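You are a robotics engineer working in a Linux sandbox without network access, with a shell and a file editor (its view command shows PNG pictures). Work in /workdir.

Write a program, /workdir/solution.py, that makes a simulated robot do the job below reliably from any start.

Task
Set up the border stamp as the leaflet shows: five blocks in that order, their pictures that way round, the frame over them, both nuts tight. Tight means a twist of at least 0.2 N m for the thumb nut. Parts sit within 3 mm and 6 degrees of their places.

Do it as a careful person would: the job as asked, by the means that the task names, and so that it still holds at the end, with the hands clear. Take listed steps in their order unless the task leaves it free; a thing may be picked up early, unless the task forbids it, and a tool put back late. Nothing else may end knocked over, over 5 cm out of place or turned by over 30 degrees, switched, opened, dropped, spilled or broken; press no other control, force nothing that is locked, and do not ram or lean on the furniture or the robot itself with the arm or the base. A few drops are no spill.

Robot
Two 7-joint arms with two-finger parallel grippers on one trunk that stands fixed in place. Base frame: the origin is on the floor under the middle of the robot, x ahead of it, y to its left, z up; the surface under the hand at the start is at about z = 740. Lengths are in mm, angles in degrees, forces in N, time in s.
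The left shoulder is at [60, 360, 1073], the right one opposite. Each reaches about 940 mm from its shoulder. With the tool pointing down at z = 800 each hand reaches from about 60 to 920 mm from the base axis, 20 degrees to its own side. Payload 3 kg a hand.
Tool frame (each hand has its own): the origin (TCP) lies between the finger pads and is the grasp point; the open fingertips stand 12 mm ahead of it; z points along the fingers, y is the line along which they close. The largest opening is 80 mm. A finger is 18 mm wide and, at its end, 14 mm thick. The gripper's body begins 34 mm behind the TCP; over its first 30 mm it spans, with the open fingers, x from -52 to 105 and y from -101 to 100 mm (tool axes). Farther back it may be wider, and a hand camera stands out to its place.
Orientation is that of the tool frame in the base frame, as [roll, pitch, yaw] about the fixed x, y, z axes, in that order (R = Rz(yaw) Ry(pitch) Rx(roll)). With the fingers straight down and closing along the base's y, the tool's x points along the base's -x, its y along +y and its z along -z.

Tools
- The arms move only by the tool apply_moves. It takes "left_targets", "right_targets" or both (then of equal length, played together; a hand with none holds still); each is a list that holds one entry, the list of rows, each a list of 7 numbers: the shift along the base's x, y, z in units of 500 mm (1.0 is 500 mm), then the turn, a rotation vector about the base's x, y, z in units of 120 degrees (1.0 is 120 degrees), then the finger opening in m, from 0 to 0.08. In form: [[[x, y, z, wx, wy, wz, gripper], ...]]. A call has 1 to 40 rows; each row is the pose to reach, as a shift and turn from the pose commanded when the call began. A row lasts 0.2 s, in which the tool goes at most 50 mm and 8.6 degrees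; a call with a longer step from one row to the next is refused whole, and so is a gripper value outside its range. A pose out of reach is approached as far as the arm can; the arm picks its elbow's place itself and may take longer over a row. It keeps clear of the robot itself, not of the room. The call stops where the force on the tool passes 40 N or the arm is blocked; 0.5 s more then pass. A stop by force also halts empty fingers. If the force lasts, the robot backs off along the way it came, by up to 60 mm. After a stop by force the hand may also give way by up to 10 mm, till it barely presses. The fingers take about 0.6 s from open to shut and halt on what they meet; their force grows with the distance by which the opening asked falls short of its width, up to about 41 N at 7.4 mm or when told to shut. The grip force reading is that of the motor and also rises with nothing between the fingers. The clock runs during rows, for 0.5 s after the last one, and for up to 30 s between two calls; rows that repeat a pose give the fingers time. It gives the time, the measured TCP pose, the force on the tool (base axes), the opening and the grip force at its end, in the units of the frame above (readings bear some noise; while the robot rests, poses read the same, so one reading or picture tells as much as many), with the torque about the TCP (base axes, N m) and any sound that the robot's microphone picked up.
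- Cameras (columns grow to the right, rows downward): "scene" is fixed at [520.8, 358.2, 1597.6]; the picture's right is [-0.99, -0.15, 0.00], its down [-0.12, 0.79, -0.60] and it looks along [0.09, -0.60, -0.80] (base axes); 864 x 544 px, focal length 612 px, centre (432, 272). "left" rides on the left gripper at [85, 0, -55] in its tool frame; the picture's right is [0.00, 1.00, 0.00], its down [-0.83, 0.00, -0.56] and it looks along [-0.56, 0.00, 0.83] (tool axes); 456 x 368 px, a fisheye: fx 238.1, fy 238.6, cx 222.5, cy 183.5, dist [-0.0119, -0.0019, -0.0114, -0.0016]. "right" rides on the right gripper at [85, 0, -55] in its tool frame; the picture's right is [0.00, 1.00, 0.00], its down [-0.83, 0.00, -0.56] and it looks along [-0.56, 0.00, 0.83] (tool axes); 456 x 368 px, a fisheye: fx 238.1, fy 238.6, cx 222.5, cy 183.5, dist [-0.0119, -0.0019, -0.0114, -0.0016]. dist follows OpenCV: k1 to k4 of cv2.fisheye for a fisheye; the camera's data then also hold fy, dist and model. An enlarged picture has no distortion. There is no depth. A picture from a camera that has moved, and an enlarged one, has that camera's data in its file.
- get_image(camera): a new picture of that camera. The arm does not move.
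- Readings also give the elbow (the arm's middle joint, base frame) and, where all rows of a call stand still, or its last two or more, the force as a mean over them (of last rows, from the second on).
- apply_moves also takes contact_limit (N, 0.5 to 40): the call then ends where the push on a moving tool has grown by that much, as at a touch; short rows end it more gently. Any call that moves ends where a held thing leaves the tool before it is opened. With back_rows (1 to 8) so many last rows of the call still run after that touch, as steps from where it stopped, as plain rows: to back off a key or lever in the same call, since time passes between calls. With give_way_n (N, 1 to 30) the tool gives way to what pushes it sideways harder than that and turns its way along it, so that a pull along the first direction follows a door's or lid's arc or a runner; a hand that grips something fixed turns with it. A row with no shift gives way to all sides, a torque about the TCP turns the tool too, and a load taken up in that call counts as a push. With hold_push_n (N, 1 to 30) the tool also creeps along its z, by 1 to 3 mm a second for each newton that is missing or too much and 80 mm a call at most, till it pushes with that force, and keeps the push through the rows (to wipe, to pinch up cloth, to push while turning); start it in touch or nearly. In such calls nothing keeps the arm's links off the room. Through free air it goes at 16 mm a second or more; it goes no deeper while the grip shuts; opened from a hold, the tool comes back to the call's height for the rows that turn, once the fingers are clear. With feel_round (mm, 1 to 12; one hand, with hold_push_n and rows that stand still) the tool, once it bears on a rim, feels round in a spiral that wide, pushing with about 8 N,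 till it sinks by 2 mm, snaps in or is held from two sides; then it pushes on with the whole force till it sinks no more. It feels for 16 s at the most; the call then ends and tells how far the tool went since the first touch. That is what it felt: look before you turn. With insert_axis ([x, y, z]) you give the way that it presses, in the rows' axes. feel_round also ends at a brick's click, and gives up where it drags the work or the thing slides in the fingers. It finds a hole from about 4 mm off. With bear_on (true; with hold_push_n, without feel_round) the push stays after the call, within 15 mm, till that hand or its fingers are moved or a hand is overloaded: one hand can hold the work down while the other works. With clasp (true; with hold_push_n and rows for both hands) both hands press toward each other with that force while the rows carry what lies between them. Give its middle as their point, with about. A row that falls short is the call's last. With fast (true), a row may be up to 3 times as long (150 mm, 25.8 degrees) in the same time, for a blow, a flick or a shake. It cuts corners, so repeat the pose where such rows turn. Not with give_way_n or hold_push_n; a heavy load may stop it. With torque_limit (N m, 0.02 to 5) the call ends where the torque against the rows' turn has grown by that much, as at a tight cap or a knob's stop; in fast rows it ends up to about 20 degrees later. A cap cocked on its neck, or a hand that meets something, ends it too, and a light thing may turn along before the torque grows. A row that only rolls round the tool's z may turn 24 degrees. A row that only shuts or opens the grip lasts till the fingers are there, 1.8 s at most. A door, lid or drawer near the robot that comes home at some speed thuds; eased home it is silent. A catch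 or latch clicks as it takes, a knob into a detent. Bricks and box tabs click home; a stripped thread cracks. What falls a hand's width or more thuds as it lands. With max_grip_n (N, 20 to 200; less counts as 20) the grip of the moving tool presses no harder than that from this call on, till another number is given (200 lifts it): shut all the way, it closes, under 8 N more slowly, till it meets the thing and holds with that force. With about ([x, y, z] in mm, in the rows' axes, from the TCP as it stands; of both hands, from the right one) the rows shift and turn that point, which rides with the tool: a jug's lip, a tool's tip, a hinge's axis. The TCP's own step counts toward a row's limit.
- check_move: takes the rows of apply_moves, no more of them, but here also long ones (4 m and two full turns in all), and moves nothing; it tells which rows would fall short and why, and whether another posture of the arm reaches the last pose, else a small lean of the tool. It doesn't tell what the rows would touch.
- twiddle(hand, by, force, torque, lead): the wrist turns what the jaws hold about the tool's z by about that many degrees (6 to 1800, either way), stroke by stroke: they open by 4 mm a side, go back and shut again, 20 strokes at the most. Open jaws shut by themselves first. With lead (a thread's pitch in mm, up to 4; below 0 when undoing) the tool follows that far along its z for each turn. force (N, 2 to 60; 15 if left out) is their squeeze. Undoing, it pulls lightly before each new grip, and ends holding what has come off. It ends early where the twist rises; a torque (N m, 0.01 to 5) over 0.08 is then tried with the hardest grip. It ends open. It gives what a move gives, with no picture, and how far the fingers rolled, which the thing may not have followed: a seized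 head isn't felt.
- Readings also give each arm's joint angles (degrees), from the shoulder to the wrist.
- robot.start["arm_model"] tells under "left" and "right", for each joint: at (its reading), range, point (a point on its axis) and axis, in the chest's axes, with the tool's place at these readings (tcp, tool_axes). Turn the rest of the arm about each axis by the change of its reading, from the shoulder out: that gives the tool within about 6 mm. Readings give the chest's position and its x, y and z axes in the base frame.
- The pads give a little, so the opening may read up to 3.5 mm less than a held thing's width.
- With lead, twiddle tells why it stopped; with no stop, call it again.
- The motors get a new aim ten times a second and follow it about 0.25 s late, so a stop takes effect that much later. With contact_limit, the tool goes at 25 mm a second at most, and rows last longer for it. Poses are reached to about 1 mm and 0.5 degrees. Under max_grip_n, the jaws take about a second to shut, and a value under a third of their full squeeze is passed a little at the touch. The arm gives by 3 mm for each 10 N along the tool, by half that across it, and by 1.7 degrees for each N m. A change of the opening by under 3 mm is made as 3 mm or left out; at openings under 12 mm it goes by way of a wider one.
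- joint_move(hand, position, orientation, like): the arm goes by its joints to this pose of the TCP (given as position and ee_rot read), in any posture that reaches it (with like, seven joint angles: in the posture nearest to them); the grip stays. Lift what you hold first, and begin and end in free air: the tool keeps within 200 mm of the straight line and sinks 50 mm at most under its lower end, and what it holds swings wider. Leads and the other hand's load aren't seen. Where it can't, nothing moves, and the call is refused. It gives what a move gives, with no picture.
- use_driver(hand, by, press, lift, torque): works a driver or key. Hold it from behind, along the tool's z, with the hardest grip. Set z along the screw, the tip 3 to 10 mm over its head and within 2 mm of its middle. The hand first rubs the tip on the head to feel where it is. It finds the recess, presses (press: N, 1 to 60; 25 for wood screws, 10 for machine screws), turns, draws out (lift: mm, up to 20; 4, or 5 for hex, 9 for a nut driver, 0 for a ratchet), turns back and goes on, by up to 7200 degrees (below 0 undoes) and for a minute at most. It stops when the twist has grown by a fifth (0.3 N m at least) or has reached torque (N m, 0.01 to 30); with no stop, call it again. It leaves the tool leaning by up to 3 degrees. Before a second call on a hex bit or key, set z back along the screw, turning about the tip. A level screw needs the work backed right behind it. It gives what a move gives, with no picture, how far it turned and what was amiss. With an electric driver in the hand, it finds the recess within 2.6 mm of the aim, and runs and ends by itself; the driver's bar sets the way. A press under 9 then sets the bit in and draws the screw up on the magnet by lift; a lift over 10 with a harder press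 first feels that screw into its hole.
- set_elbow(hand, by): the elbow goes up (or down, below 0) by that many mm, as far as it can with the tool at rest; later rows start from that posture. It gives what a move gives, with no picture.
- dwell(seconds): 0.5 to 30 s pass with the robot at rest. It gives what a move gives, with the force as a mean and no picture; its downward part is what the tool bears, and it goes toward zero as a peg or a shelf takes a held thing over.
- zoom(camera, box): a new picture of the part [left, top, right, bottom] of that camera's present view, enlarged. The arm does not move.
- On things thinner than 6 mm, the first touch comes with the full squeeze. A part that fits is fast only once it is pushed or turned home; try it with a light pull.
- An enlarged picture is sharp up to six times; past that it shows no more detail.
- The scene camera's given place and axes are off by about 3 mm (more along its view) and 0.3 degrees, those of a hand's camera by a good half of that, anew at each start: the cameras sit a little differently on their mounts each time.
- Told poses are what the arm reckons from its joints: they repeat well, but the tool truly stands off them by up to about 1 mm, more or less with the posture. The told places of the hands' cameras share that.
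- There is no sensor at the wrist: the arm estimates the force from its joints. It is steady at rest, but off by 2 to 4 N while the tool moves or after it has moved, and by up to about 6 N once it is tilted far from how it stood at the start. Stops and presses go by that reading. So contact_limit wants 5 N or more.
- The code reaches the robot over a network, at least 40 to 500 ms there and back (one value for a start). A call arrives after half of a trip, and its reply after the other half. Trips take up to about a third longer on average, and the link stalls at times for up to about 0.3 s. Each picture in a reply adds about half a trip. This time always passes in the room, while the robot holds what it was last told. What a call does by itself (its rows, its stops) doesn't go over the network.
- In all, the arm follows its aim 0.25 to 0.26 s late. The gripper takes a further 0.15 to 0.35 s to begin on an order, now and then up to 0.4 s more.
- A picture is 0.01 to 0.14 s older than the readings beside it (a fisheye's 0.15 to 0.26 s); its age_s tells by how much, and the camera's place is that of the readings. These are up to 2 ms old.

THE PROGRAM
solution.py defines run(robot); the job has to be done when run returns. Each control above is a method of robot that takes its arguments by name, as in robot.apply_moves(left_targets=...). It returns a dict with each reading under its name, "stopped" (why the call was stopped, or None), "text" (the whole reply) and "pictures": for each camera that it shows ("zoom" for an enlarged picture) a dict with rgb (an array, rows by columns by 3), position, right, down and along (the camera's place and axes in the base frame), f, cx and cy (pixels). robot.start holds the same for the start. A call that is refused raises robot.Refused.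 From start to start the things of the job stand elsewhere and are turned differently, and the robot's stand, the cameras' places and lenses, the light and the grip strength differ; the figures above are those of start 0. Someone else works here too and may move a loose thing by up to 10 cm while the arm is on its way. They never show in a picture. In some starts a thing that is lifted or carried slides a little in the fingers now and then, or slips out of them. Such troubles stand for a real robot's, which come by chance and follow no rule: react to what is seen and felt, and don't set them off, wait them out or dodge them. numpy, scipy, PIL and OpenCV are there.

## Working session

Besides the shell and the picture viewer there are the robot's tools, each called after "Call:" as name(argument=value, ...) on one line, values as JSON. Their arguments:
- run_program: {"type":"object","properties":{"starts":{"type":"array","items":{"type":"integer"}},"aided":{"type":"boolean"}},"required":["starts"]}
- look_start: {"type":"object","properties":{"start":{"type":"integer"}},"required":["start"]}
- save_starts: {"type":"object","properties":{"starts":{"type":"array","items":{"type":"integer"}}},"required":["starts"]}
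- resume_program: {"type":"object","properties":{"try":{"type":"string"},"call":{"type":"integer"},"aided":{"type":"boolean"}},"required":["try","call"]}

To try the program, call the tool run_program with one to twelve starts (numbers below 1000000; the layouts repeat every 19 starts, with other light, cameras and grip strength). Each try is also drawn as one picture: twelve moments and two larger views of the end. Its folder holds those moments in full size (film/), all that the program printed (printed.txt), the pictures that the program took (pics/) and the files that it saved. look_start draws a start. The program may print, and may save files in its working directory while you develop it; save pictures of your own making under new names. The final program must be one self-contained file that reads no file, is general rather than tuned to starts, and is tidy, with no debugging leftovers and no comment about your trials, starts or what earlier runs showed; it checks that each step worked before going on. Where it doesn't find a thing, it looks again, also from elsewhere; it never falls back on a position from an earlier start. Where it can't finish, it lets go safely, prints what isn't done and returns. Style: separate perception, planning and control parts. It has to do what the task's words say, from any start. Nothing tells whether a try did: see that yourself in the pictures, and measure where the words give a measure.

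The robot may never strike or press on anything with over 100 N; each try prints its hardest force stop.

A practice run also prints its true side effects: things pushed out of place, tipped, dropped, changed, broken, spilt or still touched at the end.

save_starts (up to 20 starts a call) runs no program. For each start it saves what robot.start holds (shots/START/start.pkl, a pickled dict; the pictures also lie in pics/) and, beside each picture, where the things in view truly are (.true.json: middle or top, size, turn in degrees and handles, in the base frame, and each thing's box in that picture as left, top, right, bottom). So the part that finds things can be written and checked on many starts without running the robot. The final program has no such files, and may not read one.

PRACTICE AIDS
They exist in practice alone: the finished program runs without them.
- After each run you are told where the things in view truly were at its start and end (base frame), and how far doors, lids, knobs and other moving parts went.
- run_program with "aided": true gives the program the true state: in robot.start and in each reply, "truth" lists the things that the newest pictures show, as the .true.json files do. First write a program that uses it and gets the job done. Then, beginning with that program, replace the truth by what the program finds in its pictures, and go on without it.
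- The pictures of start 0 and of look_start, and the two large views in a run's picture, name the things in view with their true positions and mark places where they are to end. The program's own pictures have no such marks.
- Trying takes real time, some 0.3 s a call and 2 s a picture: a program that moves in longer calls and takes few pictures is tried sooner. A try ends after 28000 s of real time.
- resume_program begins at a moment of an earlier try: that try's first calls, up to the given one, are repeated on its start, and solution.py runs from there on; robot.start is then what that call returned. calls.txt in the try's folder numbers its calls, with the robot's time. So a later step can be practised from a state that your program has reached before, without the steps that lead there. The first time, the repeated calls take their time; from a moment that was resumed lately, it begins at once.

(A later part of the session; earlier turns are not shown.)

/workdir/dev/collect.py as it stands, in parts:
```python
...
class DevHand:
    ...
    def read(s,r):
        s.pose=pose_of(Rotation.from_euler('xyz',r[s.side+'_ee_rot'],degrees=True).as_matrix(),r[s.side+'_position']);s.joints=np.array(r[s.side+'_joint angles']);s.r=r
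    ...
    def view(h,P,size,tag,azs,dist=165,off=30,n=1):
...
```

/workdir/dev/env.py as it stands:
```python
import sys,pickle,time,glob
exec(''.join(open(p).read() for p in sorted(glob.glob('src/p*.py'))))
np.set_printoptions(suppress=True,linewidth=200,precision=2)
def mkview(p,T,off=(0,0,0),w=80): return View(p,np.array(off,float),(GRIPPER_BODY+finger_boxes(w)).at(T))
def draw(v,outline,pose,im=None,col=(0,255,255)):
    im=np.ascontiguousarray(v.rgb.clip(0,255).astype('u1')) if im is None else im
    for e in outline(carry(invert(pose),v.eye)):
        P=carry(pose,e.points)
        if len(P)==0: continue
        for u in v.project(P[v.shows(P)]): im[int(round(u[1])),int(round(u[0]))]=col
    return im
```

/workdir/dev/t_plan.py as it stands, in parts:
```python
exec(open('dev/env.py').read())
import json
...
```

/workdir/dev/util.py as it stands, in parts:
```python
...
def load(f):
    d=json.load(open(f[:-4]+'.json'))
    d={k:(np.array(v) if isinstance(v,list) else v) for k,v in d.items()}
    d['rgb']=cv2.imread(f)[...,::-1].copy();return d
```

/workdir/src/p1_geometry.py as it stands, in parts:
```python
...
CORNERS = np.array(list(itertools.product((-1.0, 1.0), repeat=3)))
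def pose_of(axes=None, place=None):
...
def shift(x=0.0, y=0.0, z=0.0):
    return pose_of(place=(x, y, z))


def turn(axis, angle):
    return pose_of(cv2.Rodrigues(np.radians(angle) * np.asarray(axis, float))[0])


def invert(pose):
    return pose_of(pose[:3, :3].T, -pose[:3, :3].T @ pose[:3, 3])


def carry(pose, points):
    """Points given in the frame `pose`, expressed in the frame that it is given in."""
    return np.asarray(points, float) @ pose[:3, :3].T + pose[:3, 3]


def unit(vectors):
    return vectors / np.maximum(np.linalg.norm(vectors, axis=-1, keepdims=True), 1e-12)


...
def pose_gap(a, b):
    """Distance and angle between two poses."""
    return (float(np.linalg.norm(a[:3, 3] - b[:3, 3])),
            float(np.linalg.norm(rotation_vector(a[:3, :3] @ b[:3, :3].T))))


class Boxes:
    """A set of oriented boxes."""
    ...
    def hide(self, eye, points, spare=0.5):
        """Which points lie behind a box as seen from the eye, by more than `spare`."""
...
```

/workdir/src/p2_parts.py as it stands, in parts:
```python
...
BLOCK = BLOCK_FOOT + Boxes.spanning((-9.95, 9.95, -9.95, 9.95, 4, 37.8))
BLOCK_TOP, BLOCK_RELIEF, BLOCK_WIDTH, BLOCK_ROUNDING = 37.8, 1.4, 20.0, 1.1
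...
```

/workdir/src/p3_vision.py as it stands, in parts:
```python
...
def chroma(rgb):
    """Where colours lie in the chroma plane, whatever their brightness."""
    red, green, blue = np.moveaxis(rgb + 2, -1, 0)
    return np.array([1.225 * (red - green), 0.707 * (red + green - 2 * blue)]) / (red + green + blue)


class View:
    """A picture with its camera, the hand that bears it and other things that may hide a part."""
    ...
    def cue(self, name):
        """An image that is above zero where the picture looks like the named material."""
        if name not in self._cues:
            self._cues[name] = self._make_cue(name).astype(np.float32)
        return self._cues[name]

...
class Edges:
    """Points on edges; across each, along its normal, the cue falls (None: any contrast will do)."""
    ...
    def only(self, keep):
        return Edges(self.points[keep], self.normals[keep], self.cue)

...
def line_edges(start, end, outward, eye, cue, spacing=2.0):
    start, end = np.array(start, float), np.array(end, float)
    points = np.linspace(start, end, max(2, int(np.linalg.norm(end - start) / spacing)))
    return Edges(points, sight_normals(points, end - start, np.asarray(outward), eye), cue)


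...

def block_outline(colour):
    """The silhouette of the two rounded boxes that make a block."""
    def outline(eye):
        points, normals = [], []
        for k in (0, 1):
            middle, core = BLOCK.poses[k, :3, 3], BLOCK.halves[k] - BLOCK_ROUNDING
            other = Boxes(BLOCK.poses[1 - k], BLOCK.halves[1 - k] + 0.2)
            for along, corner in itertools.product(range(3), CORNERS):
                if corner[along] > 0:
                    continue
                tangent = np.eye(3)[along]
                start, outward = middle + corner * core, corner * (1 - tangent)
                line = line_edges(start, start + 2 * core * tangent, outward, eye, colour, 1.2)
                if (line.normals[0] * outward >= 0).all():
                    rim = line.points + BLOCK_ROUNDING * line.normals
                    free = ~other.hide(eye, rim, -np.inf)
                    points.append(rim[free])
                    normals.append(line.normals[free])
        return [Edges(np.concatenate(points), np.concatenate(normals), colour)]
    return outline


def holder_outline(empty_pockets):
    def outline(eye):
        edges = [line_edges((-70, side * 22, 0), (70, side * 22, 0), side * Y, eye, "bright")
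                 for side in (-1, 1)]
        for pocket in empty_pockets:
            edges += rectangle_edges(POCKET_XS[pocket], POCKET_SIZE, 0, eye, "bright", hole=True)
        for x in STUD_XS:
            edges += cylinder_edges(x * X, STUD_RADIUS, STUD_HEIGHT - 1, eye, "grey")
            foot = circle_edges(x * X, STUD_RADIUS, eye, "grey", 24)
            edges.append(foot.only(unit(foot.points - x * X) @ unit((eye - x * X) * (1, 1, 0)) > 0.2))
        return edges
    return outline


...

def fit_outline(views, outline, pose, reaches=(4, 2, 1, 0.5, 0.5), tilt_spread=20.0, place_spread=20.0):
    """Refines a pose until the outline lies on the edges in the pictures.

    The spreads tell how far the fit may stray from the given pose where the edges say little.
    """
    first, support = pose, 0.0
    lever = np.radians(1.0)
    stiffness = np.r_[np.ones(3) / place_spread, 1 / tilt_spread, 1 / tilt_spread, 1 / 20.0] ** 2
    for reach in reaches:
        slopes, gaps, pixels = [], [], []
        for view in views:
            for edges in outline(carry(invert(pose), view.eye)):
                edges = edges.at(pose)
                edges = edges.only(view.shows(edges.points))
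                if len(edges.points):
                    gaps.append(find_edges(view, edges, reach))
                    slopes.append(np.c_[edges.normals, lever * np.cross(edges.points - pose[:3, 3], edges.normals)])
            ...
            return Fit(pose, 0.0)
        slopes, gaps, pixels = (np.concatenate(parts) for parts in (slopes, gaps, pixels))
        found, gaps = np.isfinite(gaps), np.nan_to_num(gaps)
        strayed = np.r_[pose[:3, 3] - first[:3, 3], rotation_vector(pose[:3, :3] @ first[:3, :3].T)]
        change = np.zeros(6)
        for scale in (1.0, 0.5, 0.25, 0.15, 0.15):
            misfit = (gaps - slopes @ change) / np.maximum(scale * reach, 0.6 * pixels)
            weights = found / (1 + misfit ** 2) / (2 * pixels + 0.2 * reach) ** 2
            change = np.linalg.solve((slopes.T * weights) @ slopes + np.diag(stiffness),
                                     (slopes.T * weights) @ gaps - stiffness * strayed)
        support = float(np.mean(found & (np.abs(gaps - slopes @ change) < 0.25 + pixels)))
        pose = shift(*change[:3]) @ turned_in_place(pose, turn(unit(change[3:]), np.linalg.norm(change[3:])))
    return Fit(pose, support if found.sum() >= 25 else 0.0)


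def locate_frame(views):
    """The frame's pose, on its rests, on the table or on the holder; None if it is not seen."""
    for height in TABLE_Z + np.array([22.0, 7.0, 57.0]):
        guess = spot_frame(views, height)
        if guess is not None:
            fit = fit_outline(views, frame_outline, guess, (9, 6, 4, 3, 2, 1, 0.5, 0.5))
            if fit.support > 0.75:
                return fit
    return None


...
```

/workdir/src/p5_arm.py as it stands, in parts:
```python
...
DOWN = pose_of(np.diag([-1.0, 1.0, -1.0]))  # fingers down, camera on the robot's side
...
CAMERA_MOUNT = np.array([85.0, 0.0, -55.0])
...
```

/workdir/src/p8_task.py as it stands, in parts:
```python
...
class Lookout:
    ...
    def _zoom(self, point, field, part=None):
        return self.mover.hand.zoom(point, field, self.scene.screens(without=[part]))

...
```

View /workdir/tmp.png

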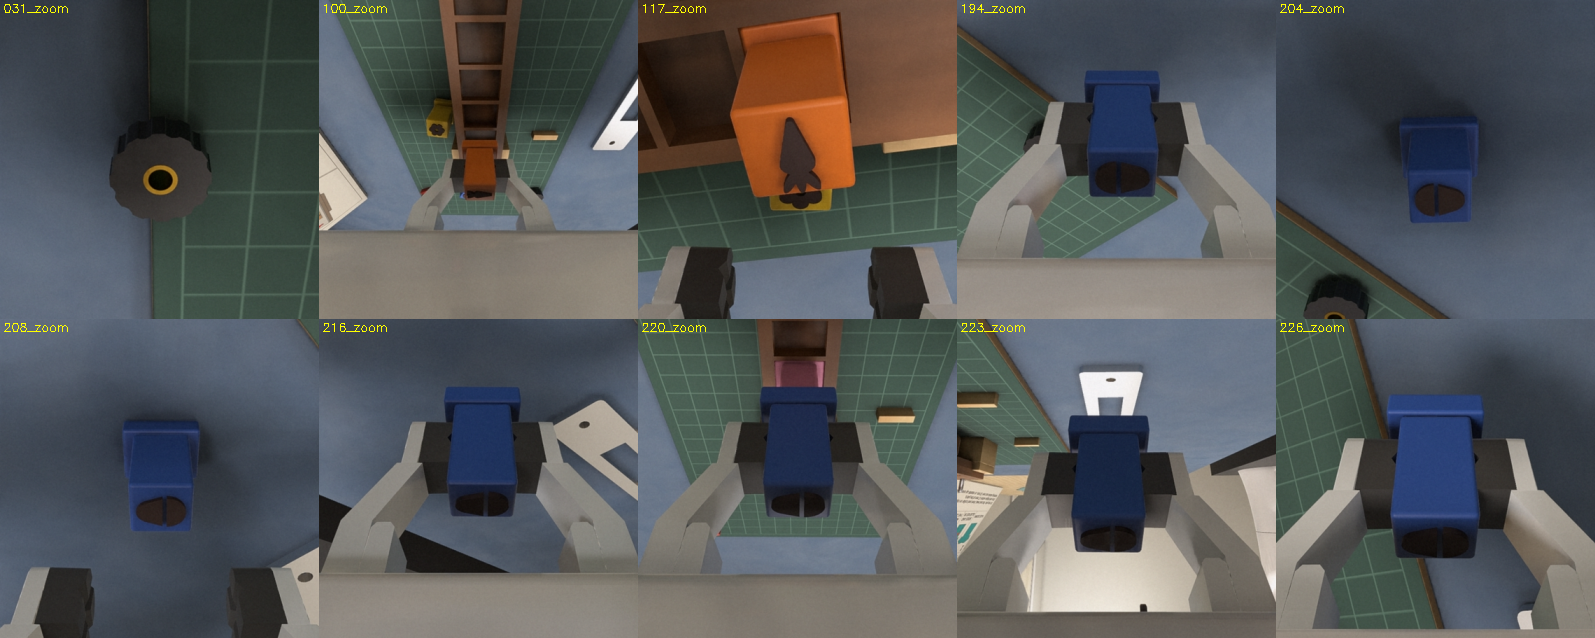

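```bash
cd /workdir && cat dev/util.py; df -h /workdir | tail -1; cat > dev/t_hand0.py <<'EOF'
exec(open('dev/env.py').read());exec(open('dev/util.py').read())
ims=[]
for n,col in ((216,'blue'),(220,'blue'),(223,'blue'),(226,'blue')):
    p=load(f'runs/018_start0/pics/{n}_zoom.png');v=View(p)
    for u in ((228,190),(228,108),(228,130)):
        c=v.rgb[u[1]-3:u[1]+3,u[0]-3:u[0]+3].mean((0,1));a,b=chroma(c);print(n,c,np.degrees(np.arctan2(b,a)).round(),np.hypot(a,b).round(2),end=' | ')
    print()
    ims.append(np.vstack([v.rgb.astype('u1'),np.repeat(((v.cue(col)+1)*127).astype('u1')[...,None],3,2)]))
cv2.imwrite('tmp.png',np.hstack(ims)[...,::-1])
EOF
python3 dev/t_hand0.py
```

```text
import json,glob,cv2,numpy as np
from scipy.spatial.transform import Rotation as Rot
def load(f):
    d=json.load(open(f[:-4]+'.json'))
    d={k:(np.array(v) if isinstance(v,list) else v) for k,v in d.items()}
    d['rgb']=cv2.imread(f)[...,::-1].copy();return d
/dev/vda        252G  1.9G   80G   3% /
216 [30.9  50.83 93.72] -108.0 0.43 | 216 [31.49 51.43 95.41] -108.0 0.43 | 216 [30.52 50.36 93.99] -108.0 0.44 | 
220 [29.64 43.21 74.4 ] -107.0 0.37 | 220 [29.44 42.08 75.31] -105.0 0.38 | 220 [29.26 40.83 72.49] -105.0 0.37 | 
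223 [24.3  37.41 64.63] -109.0 0.38 | 223 [242.52 240.73 241.93] -11.0 0.0 | 223 [105.76 114.28 128.06] -112.0 0.08 | 
226 [ 42.89  65.69 120.39] -107.0 0.42 | 226 [53.76 67.53 96.69] -108.0 0.24 | 226 [ 47.97  72.96 132.31] -107.0 0.41 | 
```

View /workdir/tmp.png

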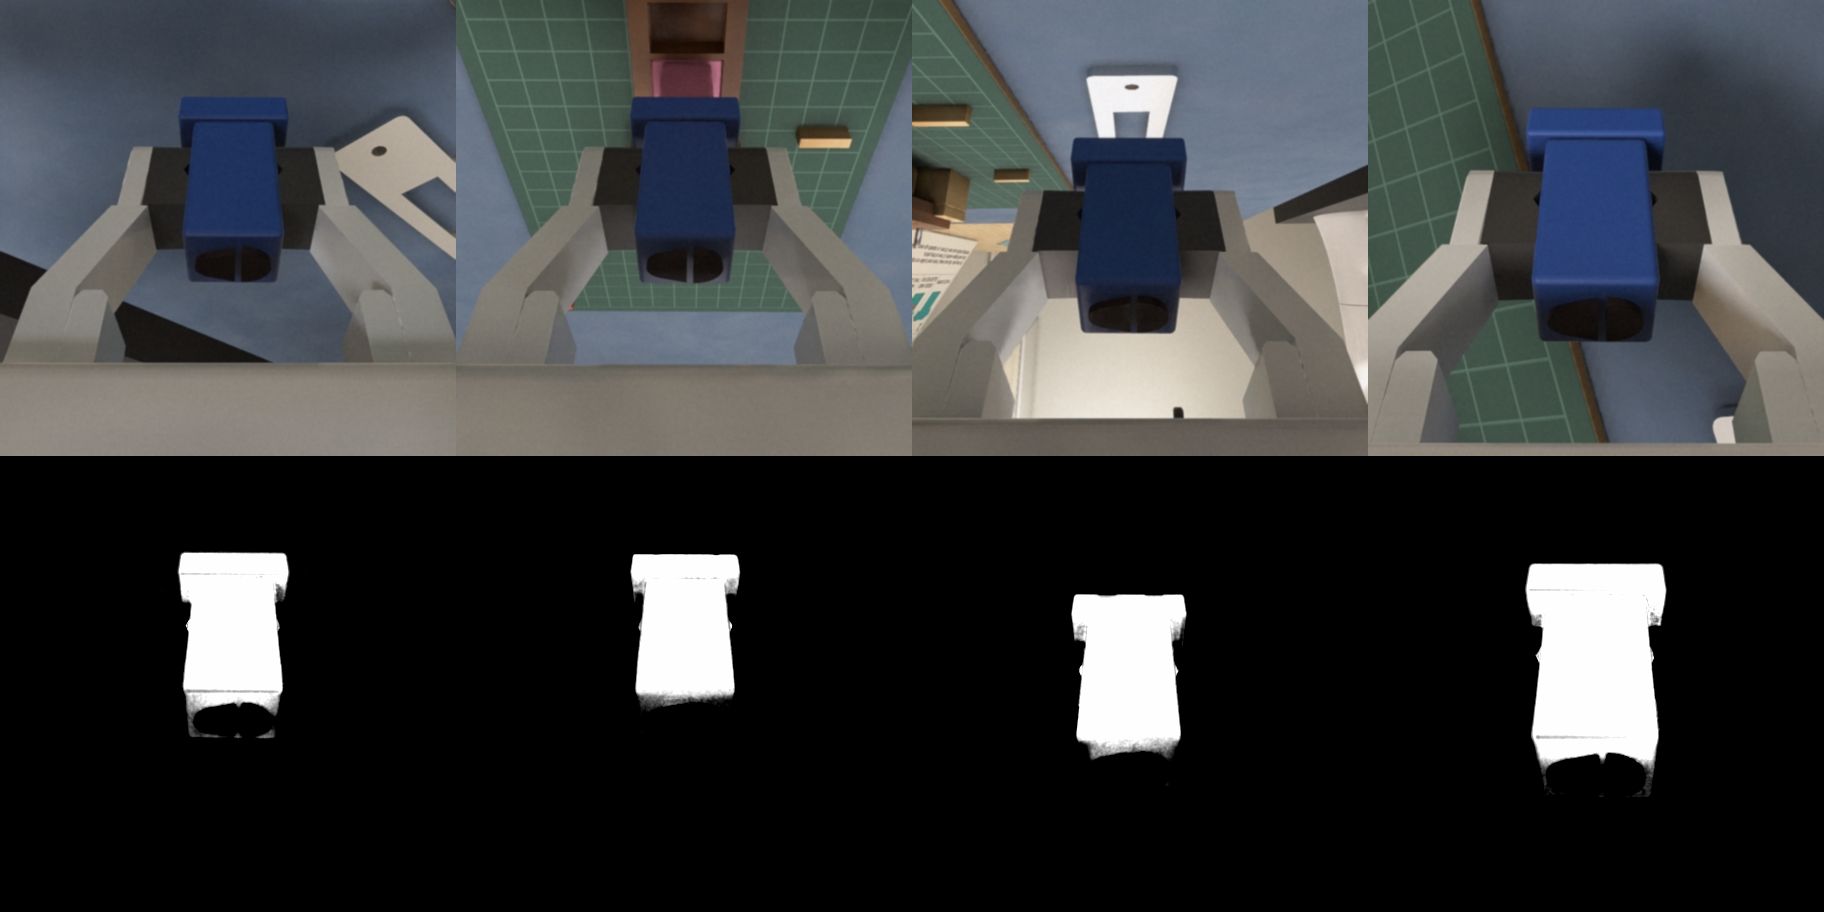

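```bash
cd /workdir && python3 - <<'EOF'
p='src/p3_vision.py';s=open(p).read()
old=s[s.index("def block_outline(colour):"):s.index("def holder_outline(")]
new='''def block_outline(colour, glare=0.0):
    """The silhouette of the two rounded boxes that make a block.

    A face seen at less than the angle `glare` may mirror the room and show no colour.
    """
    def outline(eye):
        points, normals, pale = [], [], []
        for k in (0, 1):
            middle, core = BLOCK.poses[k, :3, 3], BLOCK.halves[k] - BLOCK_ROUNDING
            other = Boxes(BLOCK.poses[1 - k], BLOCK.halves[1 - k] + 0.2)
            for along, corner in itertools.product(range(3), CORNERS):
                if corner[along] > 0:
                    continue
                tangent = np.eye(3)[along]
                start, outward = middle + corner * core, corner * (1 - tangent)
                line = line_edges(start, start + 2 * core * tangent, outward, eye, colour, 1.2)
                if (line.normals[0] * outward >= 0).all():
                    rim = line.points + BLOCK_ROUNDING * line.normals
                    free = ~other.hide(eye, rim, -np.inf)
                    points.append(rim[free])
                    normals.append(line.normals[free])
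                    pale += [(unit(eye - start) * outward).max() < np.sin(np.radians(glare))] * free.sum()
        points, normals, pale = np.concatenate(points), np.concatenate(normals), np.array(pale)
        return [Edges(points, normals, colour).only(~pale), Edges(points, normals, None).only(pale)]
    return outline


'''
s=s.replace(old,new)
s=s.replace('''tilt_spread=20.0, place_spread=20.0):
    """Refines a pose until the outline lies on the edges in the pictures.

    The spreads tell how far the fit may stray from the given pose where the edges say little.
    """''','''tilt_spread=20.0, place_spread=20.0,
                axis=Z, spin_spread=20.0):
    """Refines a pose until the outline lies on the edges in the pictures.

    The spreads tell how far the fit may stray from the given pose where the edges say little:
    by a spin about the axis, by a tilt of that axis and by a shift.
    """''')
s=s.replace('''    stiffness = np.r_[np.ones(3) / place_spread, 1 / tilt_spread, 1 / tilt_spread, 1 / 20.0] ** 2
''','''    stiffness = np.diag(np.repeat([place_spread, tilt_spread], 3) ** -2.0)
    stiffness[3:, 3:] += np.outer(axis, axis) * (spin_spread ** -2.0 - tilt_spread ** -2.0)
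''')
s=s.replace('''@ slopes + np.diag(stiffness),
                                     (slopes.T * weights) @ gaps - stiffness * strayed)''','''@ slopes + stiffness,
                                     (slopes.T * weights) @ gaps - stiffness @ strayed)''')
open(p,'w').write(s)
EOF
cat > dev/t_hand0.py <<'EOF'
exec(open('dev/env.py').read());exec(open('dev/util.py').read())
fs=sorted(glob.glob('runs/018_start0/pics/*.png'))[2:];ims=[]
for k,col,tt in ((27,'orange',0),(28,'orange',1),(29,'orange',1),(36,'yellow',0),(37,'yellow',6),(38,'yellow',0),(39,'yellow',0),(43,'pink',0),(44,'pink',2),(45,'pink',1),(50,'blue',0),(53,'blue',0),(54,'blue',0),(55,'blue',31)):
    p=load(fs[k]);v=View(p)
    y=v.axes[:,0];a=np.radians(53.5 if k!=50 else 53.5);z=np.cos(a)*v.axes[:,2]-np.sin(a)*v.axes[:,1];x=np.cross(y,z)
    T=pose_of(np.c_[x,y,z]);T[:3,3]=v.eye-T[:3,:3]@CAMERA_MOUNT
    v=mkview(p,T,w=19.5);B=T@invert(shift(z=27)@DOWN)
    if k==55: B=T@shift(z=-3)@turn(Y,-7)@invert(shift(z=24)@DOWN)
    print(k,col,tt,end=': ')
    for glare in (0,35):
      for d in (0,8,-8):
        B0=B@shift(z=24)@turn(Y,d)@shift(z=-24)
        f=fit_outline([v],block_outline(col,glare),B0,(3,2,1,.5,.5),0.3,20,y,20)
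        print(f'{f.support:.2f} t{np.degrees(np.arcsin(f.pose[:3,2]@unit(np.cross(y,Z)))):5.1f}',end=' | ')
    print()
    ims.append(draw(v,block_outline(col,35),f.pose)[60:360,80:380])
ims+=[ims[0]*0]*(-len(ims)%5)
cv2.imwrite('tmp.png',np.vstack([np.hstack(ims[k:k+5]) for k in range(0,len(ims),5)])[...,::-1])
EOF
python3 dev/t_hand0.py
```

```text
27 orange 0: 0.00 t  8.2 | 0.00 t 19.3 | 0.00 t  1.3 | 0.53 t 26.5 | 0.43 t 13.1 | 0.00 t -0.4 | 
28 orange 1: 0.46 t 12.0 | 0.34 t 28.5 | 0.00 t  4.5 | 0.52 t 13.4 | 0.55 t 43.3 | 0.48 t  4.8 | 
29 orange 1: 0.62 t  5.3 | 0.55 t 17.1 | 0.67 t  1.1 | 0.60 t  5.4 | 0.50 t 17.6 | 0.61 t  2.4 | 
36 yellow 0: 0.55 t  9.7 | 0.53 t 11.5 | 0.55 t  8.5 | 0.00 t  9.8 | 0.49 t 43.6 | 0.00 t  1.1 | 
37 yellow 6: 0.36 t 10.9 | 0.56 t  2.0 | 0.00 t -3.2 | 0.52 t 13.8 | 0.42 t 10.9 | 0.41 t -1.7 | 
38 yellow 0: 0.00 t  9.0 | 0.55 t  6.7 | 0.43 t  4.4 | 0.51 t 13.0 | 0.41 t 19.0 | 0.45 t  3.1 | 
39 yellow 0: 0.53 t  5.9 | 0.53 t  6.7 | 0.40 t  3.9 | 0.47 t 35.5 | 0.43 t 16.7 | 0.58 t  2.2 | 
43 pink 0: 0.41 t 23.9 | 0.46 t 13.0 | 0.41 t 12.8 | 0.00 t 19.7 | 0.00 t 15.9 | 0.00 t  1.7 | 
44 pink 2: 0.00 t 15.2 | 0.00 t 13.8 | 0.00 t  0.9 | 0.42 t 30.1 | 0.00 t 14.6 | 0.00 t  1.0 | 
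45 pink 1: 0.00 t  8.5 | 0.00 t 22.0 | 0.00 t  2.5 | 0.53 t 13.8 | 0.62 t 11.6 | 0.00 t  2.4 | 
50 blue 0: 0.35 t 37.1 | 0.00 t 25.5 | 0.54 t 23.9 | 0.52 t 26.1 | 0.00 t 37.0 | 0.00 t 13.3 | 
53 blue 0: 0.00 t  9.2 | 0.29 t 38.0 | 0.00 t  2.0 | 0.43 t 18.0 | 0.47 t 23.5 | 0.00 t  1.7 | 
54 blue 0: 0.00 t  7.7 | 0.36 t 35.6 | 0.00 t 14.1 | 0.50 t  7.1 | 0.00 t 25.3 | 0.00 t  2.4 | 
55 blue 31: 0.31 t-10.5 | 0.28 t -4.3 | 0.23 t-10.8 | 0.33 t-35.3 | 0.00 t-26.7 | 0.38 t-11.8 | 
```

View /workdir/tmp.png

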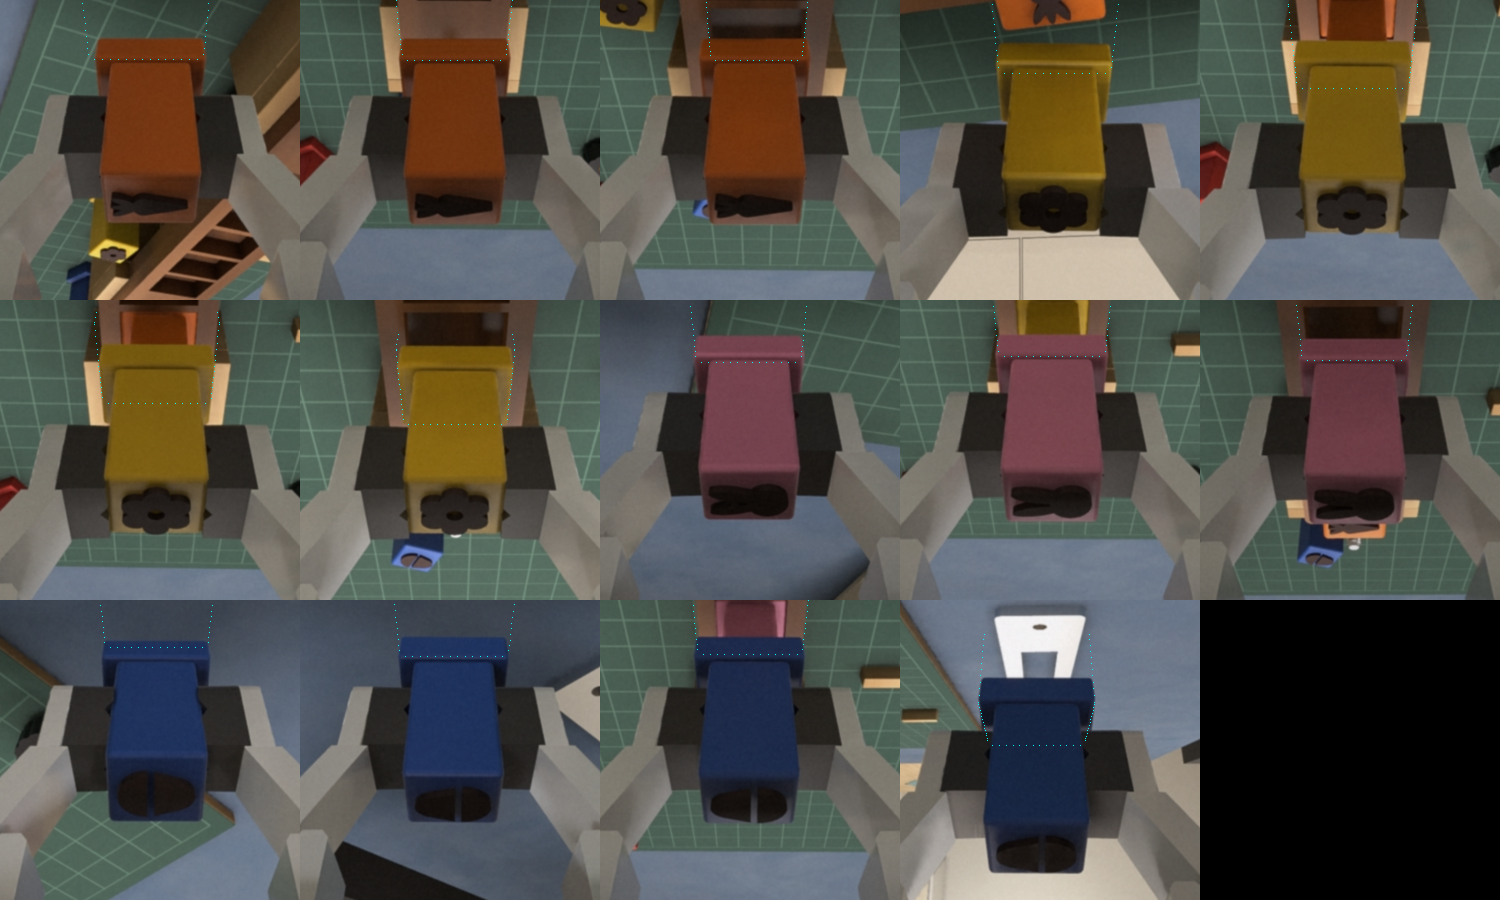

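```bash
cd /workdir && cat runs/018_start0/pics/220_zoom.json | tr -d ' \n'; echo; cat runs/018_start0/pics/216_zoom.json | tr -d ' \n'; echo; grep -n "" runs/018_start0/calls.txt | sed -n '1,8p;180,190p'
```

```text
{"position":[648.8,-259.2,920.6],"right":[-1.0,0.0001,-0.003],"down":[-0.0016,0.8232,0.5678],"along":[0.0026,0.5678,-0.8232],"f":418.3,"cx":227.8,"cy":34.0,"age_s":0.256}
{"position":[522.9,113.5,876.9],"right":[0.7161,-0.6981,0.0013],"down":[-0.5778,-0.5917,0.5623],"along":[-0.3917,-0.4034,-0.8269],"f":415.7,"cx":232.0,"cy":34.5,"age_s":0.254}
1:1 2.9 s apply_moves
2:2 5.0 s apply_moves
3:3 5.1 s get_image
4:4 7.5 s apply_moves
5:5 7.5 s zoom
6:6 9.8 s apply_moves
7:7 9.8 s zoom
8:8 13.9 s apply_moves
180:180 262.9 s apply_moves
181:181 264.0 s apply_moves
182:182 266.0 s apply_moves
183:183 267.5 s apply_moves
184:184 269.5 s apply_moves
185:185 269.6 s zoom
186:186 274.4 s apply_moves
187:187 276.0 s apply_moves
188:188 276.1 s zoom
189:189 277.6 s apply_moves
190:190 279.8 s apply_moves
```

```bash
cd /workdir && sed -i 's/a=np.radians(53.5 if k!=50 else 53.5)/a=np.radians(34.6)/' dev/t_hand0.py && python3 dev/t_hand0.py
```

```text
27 orange 0: 0.79 t -0.4 | 0.82 t -0.1 | 0.82 t -1.1 | 0.99 t -0.4 | 1.00 t -0.2 | 1.00 t -0.5 | 
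28 orange 1: 0.86 t  1.0 | 0.86 t  1.3 | 0.86 t  0.8 | 0.93 t -2.9 | 1.00 t  2.7 | 0.94 t -4.2 | 
29 orange 1: 0.82 t -1.2 | 0.82 t -0.9 | 0.82 t -1.6 | 0.94 t -5.3 | 1.00 t  0.4 | 0.94 t -5.5 | 
36 yellow 0: 0.59 t-12.6 | 0.96 t -1.5 | 0.58 t-10.6 | 0.67 t -5.4 | 0.99 t -0.1 | 0.73 t-13.7 | 
37 yellow 6: 0.50 t-20.1 | 0.84 t -6.2 | 0.51 t-20.8 | 0.53 t -8.8 | 0.78 t-23.1 | 0.54 t -9.0 | 
38 yellow 0: 0.47 t-14.1 | 0.85 t -0.1 | 0.50 t-14.8 | 0.47 t  2.3 | 0.97 t  0.0 | 0.46 t-12.2 | 
39 yellow 0: 0.47 t-14.9 | 0.85 t -0.3 | 0.46 t-15.6 | 0.55 t -3.8 | 0.99 t -0.8 | 0.72 t-13.0 | 
43 pink 0: 0.98 t  0.6 | 0.98 t  1.1 | 0.98 t  0.4 | 0.98 t  0.7 | 0.98 t  1.2 | 0.98 t  0.5 | 
44 pink 2: 0.98 t -0.8 | 0.98 t -0.5 | 0.98 t -1.1 | 0.96 t -4.7 | 0.89 t 13.7 | 0.95 t -5.0 | 
45 pink 1: 0.95 t  0.2 | 0.95 t  0.4 | 0.96 t  0.0 | 0.95 t -4.2 | 0.95 t -4.1 | 0.95 t -4.3 | 
50 blue 0: 0.99 t  0.4 | 1.00 t  0.5 | 0.98 t  0.2 | 0.98 t  0.4 | 0.98 t  0.4 | 0.98 t  0.3 | 
53 blue 0: 0.88 t -0.3 | 0.90 t  0.1 | 0.89 t -0.5 | 1.00 t  0.6 | 1.00 t  0.9 | 1.00 t  0.1 | 
54 blue 0: 0.64 t -0.4 | 0.64 t  0.1 | 0.65 t -0.9 | 0.97 t  0.2 | 0.98 t  0.4 | 0.99 t  0.0 | 
55 blue 31: 0.61 t-31.5 | 0.60 t-31.1 | 0.60 t-32.0 | 0.98 t-30.4 | 0.98 t-30.2 | 0.50 t-44.8 | 
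```

View /workdir/tmp.png

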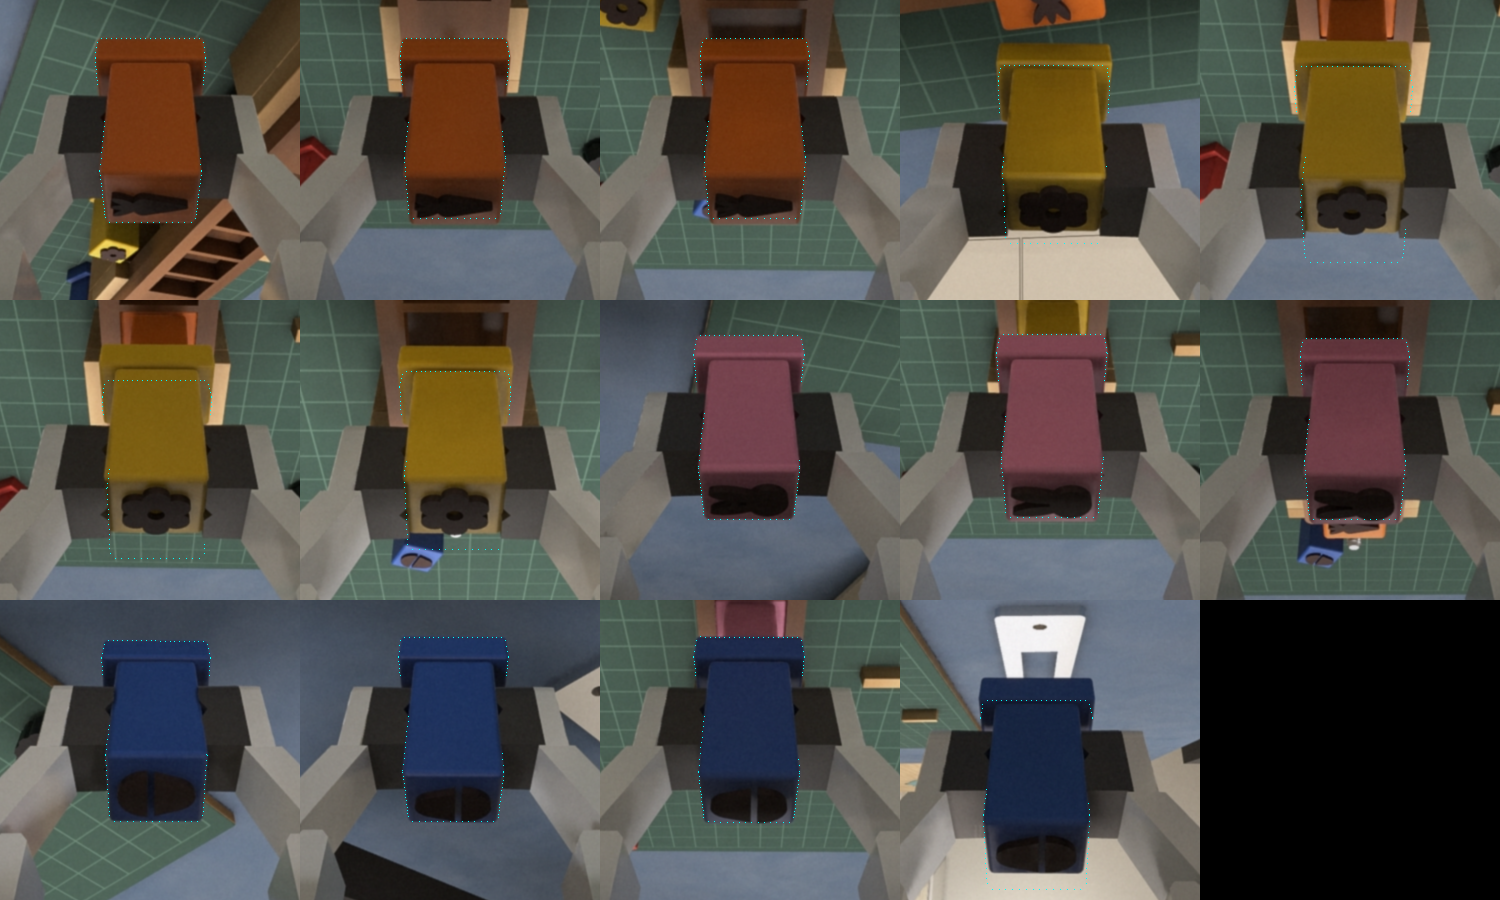

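```bash
cd /workdir && python3 - <<'EOF'
p='src/p3_vision.py';s=open(p).read()
s=s.replace('''    A face seen at less than the angle `glare` may mirror the room and show no colour.
''','''    Faces seen at less than the angle `glare` are left out, as they may mirror the room.
''')
s=s.replace("points, normals, pale = [], [], []\n        for k in (0, 1):","points, normals = [np.empty((0, 3))], [np.empty((0, 3))]\n        for k in (0, 1):")
s=s.replace('''                if (line.normals[0] * outward >= 0).all():
''','''                if ((line.normals[0] * outward >= 0).all()
                        and (unit(eye - start) * outward).max() >= np.sin(np.radians(glare))):
''')
s=s.replace('''                    pale += [(unit(eye - start) * outward).max() < np.sin(np.radians(glare))] * free.sum()
        points, normals, pale = np.concatenate(points), np.concatenate(normals), np.array(pale)
        return [Edges(points, normals, colour).only(~pale), Edges(points, normals, None).only(pale)]
''','''        return [Edges(np.concatenate(points), np.concatenate(normals), colour)]
''')
s=s.replace('''def locate_frame(views):''','''def fit_in_fingers(view, outline, tool, expected, pitches, tilt_spread):
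    """Fits a part that is held between the pads, where it may have slid and pitched."""
    def fit_from(pose, reaches):
        return fit_outline([view], outline, pose, reaches, tilt_spread, 20.0, tool[:3, 1], 6.0)

    fit = fit_from(expected, (3, 2, 1, 0.5, 0.5))
    if fit.support > 0.94:
        return fit
    across = unit(np.cross(Y, carry(invert(tool), view.eye)))
    slid = [fit_from(tool @ shift(*offset * across) @ turn(Y, pitch) @ invert(tool) @ expected, (3, 2, 1, 0.5))
            for offset in range(-12, 13, 4) for pitch in pitches]
    best = max(slid, key=lambda other: other.support - 0.002 * sum(pose_gap(other.pose, expected)))
    best = fit_from(best.pose, (1, 0.5, 0.5))
    return best if best.support > fit.support + 0.04 else fit


def locate_frame(views):''')
open(p,'w').write(s)
EOF
cat > dev/t_hand0.py <<'EOF'
exec(open('dev/env.py').read());exec(open('dev/util.py').read())
fs=sorted(glob.glob('runs/018_start0/pics/*.png'))[2:];ims=[];rng=np.random.default_rng(0)
for k,col,tt in ((27,'orange',0),(28,'orange',1),(29,'orange',1),(36,'yellow',0),(37,'yellow',6),(38,'yellow',0),(39,'yellow',0),(43,'pink',0),(44,'pink',2),(45,'pink',1),(50,'blue',0),(53,'blue',0),(54,'blue',0),(55,'blue',31)):
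    p=load(fs[k]);v=View(p)
    y=v.axes[:,0];a=np.radians(34.6);z=np.cos(a)*v.axes[:,2]-np.sin(a)*v.axes[:,1];x=np.cross(y,z)
    T=pose_of(np.c_[x,y,z]);T[:3,3]=v.eye-T[:3,:3]@CAMERA_MOUNT
    v=mkview(p,T,w=19.5);B=T@invert(shift(z=32 if col=='yellow' else 27)@DOWN)
    print(k,col,tt,end=': ');t0=time.time()
    for d in range(5):
        B0=T@shift(*(rng.uniform(-6,6,3)*(1,0,1)*(d>0)))@turn(Y,rng.uniform(-20,20)*(d>0))@invert(T)@B
        f=fit_in_fingers(v,block_outline(col,35),T,B0,range(-32,33,8),0.3)
        if d==0: ref=f.pose
        print(f'{f.support:.2f} t{np.degrees(np.arcsin(f.pose[:3,2]@unit(np.cross(y,Z)))):5.1f} d{pose_gap(ref,f.pose)[0]:.1f}',end=' | ')
    print(f'{time.time()-t0:.0f}s')
EOF
python3 dev/t_hand0.py
```

```text
27 orange 0: 1.00 t -0.9 d0.0 | 0.98 t  5.3 d0.9 | 1.00 t -1.6 d0.1 | 1.00 t -1.8 d0.1 | 1.00 t -1.9 d0.1 | 1s
28 orange 1: 1.00 t  1.0 d0.0 | 1.00 t  1.4 d0.0 | 1.00 t -0.7 d0.2 | 1.00 t -0.5 d0.2 | 1.00 t -1.3 d0.3 | 1s
29 orange 1: 1.00 t -0.8 d0.0 | 1.00 t  1.0 d0.3 | 1.00 t -1.3 d0.1 | 1.00 t -1.9 d0.2 | 1.00 t -1.3 d0.1 | 2s
36 yellow 0: 1.00 t -0.1 d0.0 | 1.00 t  4.5 d0.6 | 1.00 t  3.8 d0.5 | 0.99 t  0.1 d0.3 | 1.00 t -0.9 d0.1 | 2s
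37 yellow 6: 0.99 t -6.3 d0.0 | 0.97 t 11.2 d2.4 | 0.98 t -6.3 d0.1 | 0.99 t -4.3 d0.3 | 0.99 t -5.9 d0.1 | 2s
38 yellow 0: 1.00 t -0.3 d0.0 | 1.00 t -0.5 d0.1 | 1.00 t -0.7 d0.1 | 1.00 t -0.1 d0.0 | 1.00 t -0.5 d0.1 | 2s
39 yellow 0: 1.00 t -0.7 d0.0 | 1.00 t -0.2 d0.1 | 1.00 t  0.3 d0.2 | 1.00 t -0.2 d0.2 | 1.00 t -0.6 d0.0 | 2s
43 pink 0: 0.97 t  0.5 d0.0 | 0.95 t 12.6 d1.7 | 0.95 t -1.6 d0.4 | 1.00 t  6.6 d1.1 | 0.96 t -0.7 d0.3 | 1s
44 pink 2: 1.00 t -0.7 d0.0 | 1.00 t 13.7 d2.2 | 1.00 t 18.9 d2.9 | 0.93 t 10.3 d2.1 | 0.98 t  5.5 d0.9 | 1s
45 pink 1: 1.00 t -0.6 d0.0 | 0.95 t 16.7 d2.5 | 1.00 t -0.2 d0.2 | 1.00 t  0.7 d0.3 | 1.00 t  1.0 d0.4 | 0s
50 blue 0: 0.98 t  6.8 d0.0 | 0.95 t  0.3 d1.0 | 1.00 t  2.5 d0.7 | 1.00 t  1.0 d0.9 | 1.00 t  0.7 d0.9 | 2s
53 blue 0: 1.00 t -0.8 d0.0 | 1.00 t -1.8 d0.2 | 1.00 t -1.2 d0.1 | 1.00 t  0.3 d0.2 | 0.95 t 18.6 d2.9 | 1s
54 blue 0: 1.00 t -0.3 d0.0 | 1.00 t  1.4 d0.3 | 1.00 t -4.1 d0.5 | 1.00 t -1.8 d0.2 | 1.00 t  0.3 d0.1 | 2s
55 blue 31: 0.96 t-31.0 d0.0 | 0.96 t-32.7 d0.2 | 0.96 t-30.3 d0.1 | 0.96 t-30.7 d0.0 | 0.96 t-30.7 d0.0 | 3s
```

```bash
cd /workdir && python3 - <<'EOF'
p='src/p3_vision.py';s=open(p).read()
s=s.replace("tool[:3, 1], 6.0)","tool[:3, 1], 60.0)")
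open(p,'w').write(s)
EOF
python3 dev/t_hand0.py
```

```text
27 orange 0: 1.00 t -1.3 d0.0 | 1.00 t -1.2 d0.0 | 1.00 t -1.5 d0.0 | 1.00 t -1.3 d0.0 | 1.00 t -1.3 d0.0 | 1s
28 orange 1: 1.00 t  0.8 d0.0 | 1.00 t  1.0 d0.0 | 1.00 t  0.8 d0.0 | 1.00 t  0.9 d0.0 | 1.00 t  0.8 d0.0 | 1s
29 orange 1: 1.00 t -1.3 d0.0 | 1.00 t -1.3 d0.0 | 1.00 t -1.3 d0.0 | 1.00 t -1.4 d0.0 | 1.00 t -1.4 d0.0 | 1s
36 yellow 0: 0.99 t -0.4 d0.0 | 1.00 t -0.1 d0.1 | 1.00 t -0.1 d0.0 | 0.99 t -0.4 d0.0 | 0.99 t -0.4 d0.0 | 0s
37 yellow 6: 0.99 t -6.7 d0.0 | 0.99 t -6.5 d0.0 | 0.99 t -6.3 d0.1 | 0.99 t -6.4 d0.0 | 0.99 t -6.7 d0.0 | 1s
38 yellow 0: 1.00 t -0.6 d0.0 | 1.00 t -0.5 d0.0 | 1.00 t -0.2 d0.1 | 1.00 t -0.5 d0.0 | 0.71 t -7.1 d3.1 | 1s
39 yellow 0: 1.00 t -0.8 d0.0 | 1.00 t -0.9 d0.0 | 1.00 t -0.8 d0.0 | 1.00 t -0.8 d0.0 | 1.00 t -0.6 d0.0 | 1s
43 pink 0: 0.96 t  0.2 d0.0 | 0.97 t  0.4 d0.0 | 1.00 t  0.6 d0.1 | 0.96 t  0.2 d0.1 | 0.96 t  0.1 d0.1 | 1s
44 pink 2: 1.00 t -0.6 d0.0 | 1.00 t -0.5 d0.0 | 1.00 t -0.5 d0.1 | 1.00 t -0.6 d0.0 | 1.00 t -0.5 d0.0 | 0s
45 pink 1: 1.00 t -1.4 d0.0 | 1.00 t -1.0 d0.2 | 1.00 t -1.3 d0.1 | 1.00 t -1.4 d0.0 | 1.00 t -1.5 d0.1 | 0s
50 blue 0: 0.99 t  0.3 d0.0 | 0.93 t  1.0 d0.8 | 0.99 t  0.1 d0.0 | 0.96 t  1.6 d1.1 | 1.00 t  0.2 d0.0 | 3s
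53 blue 0: 1.00 t -1.2 d0.0 | 1.00 t -1.4 d0.0 | 1.00 t -1.2 d0.0 | 1.00 t -1.2 d0.0 | 1.00 t -1.1 d0.0 | 0s
54 blue 0: 1.00 t -0.4 d0.0 | 1.00 t -0.2 d0.0 | 1.00 t -0.6 d0.0 | 1.00 t -0.3 d0.0 | 1.00 t -0.3 d0.0 | 1s
55 blue 31: 0.96 t-31.1 d0.0 | 0.96 t-32.5 d0.6 | 0.96 t-31.0 d0.0 | 0.96 t-31.0 d0.0 | 0.96 t-30.9 d0.0 | 1s
```

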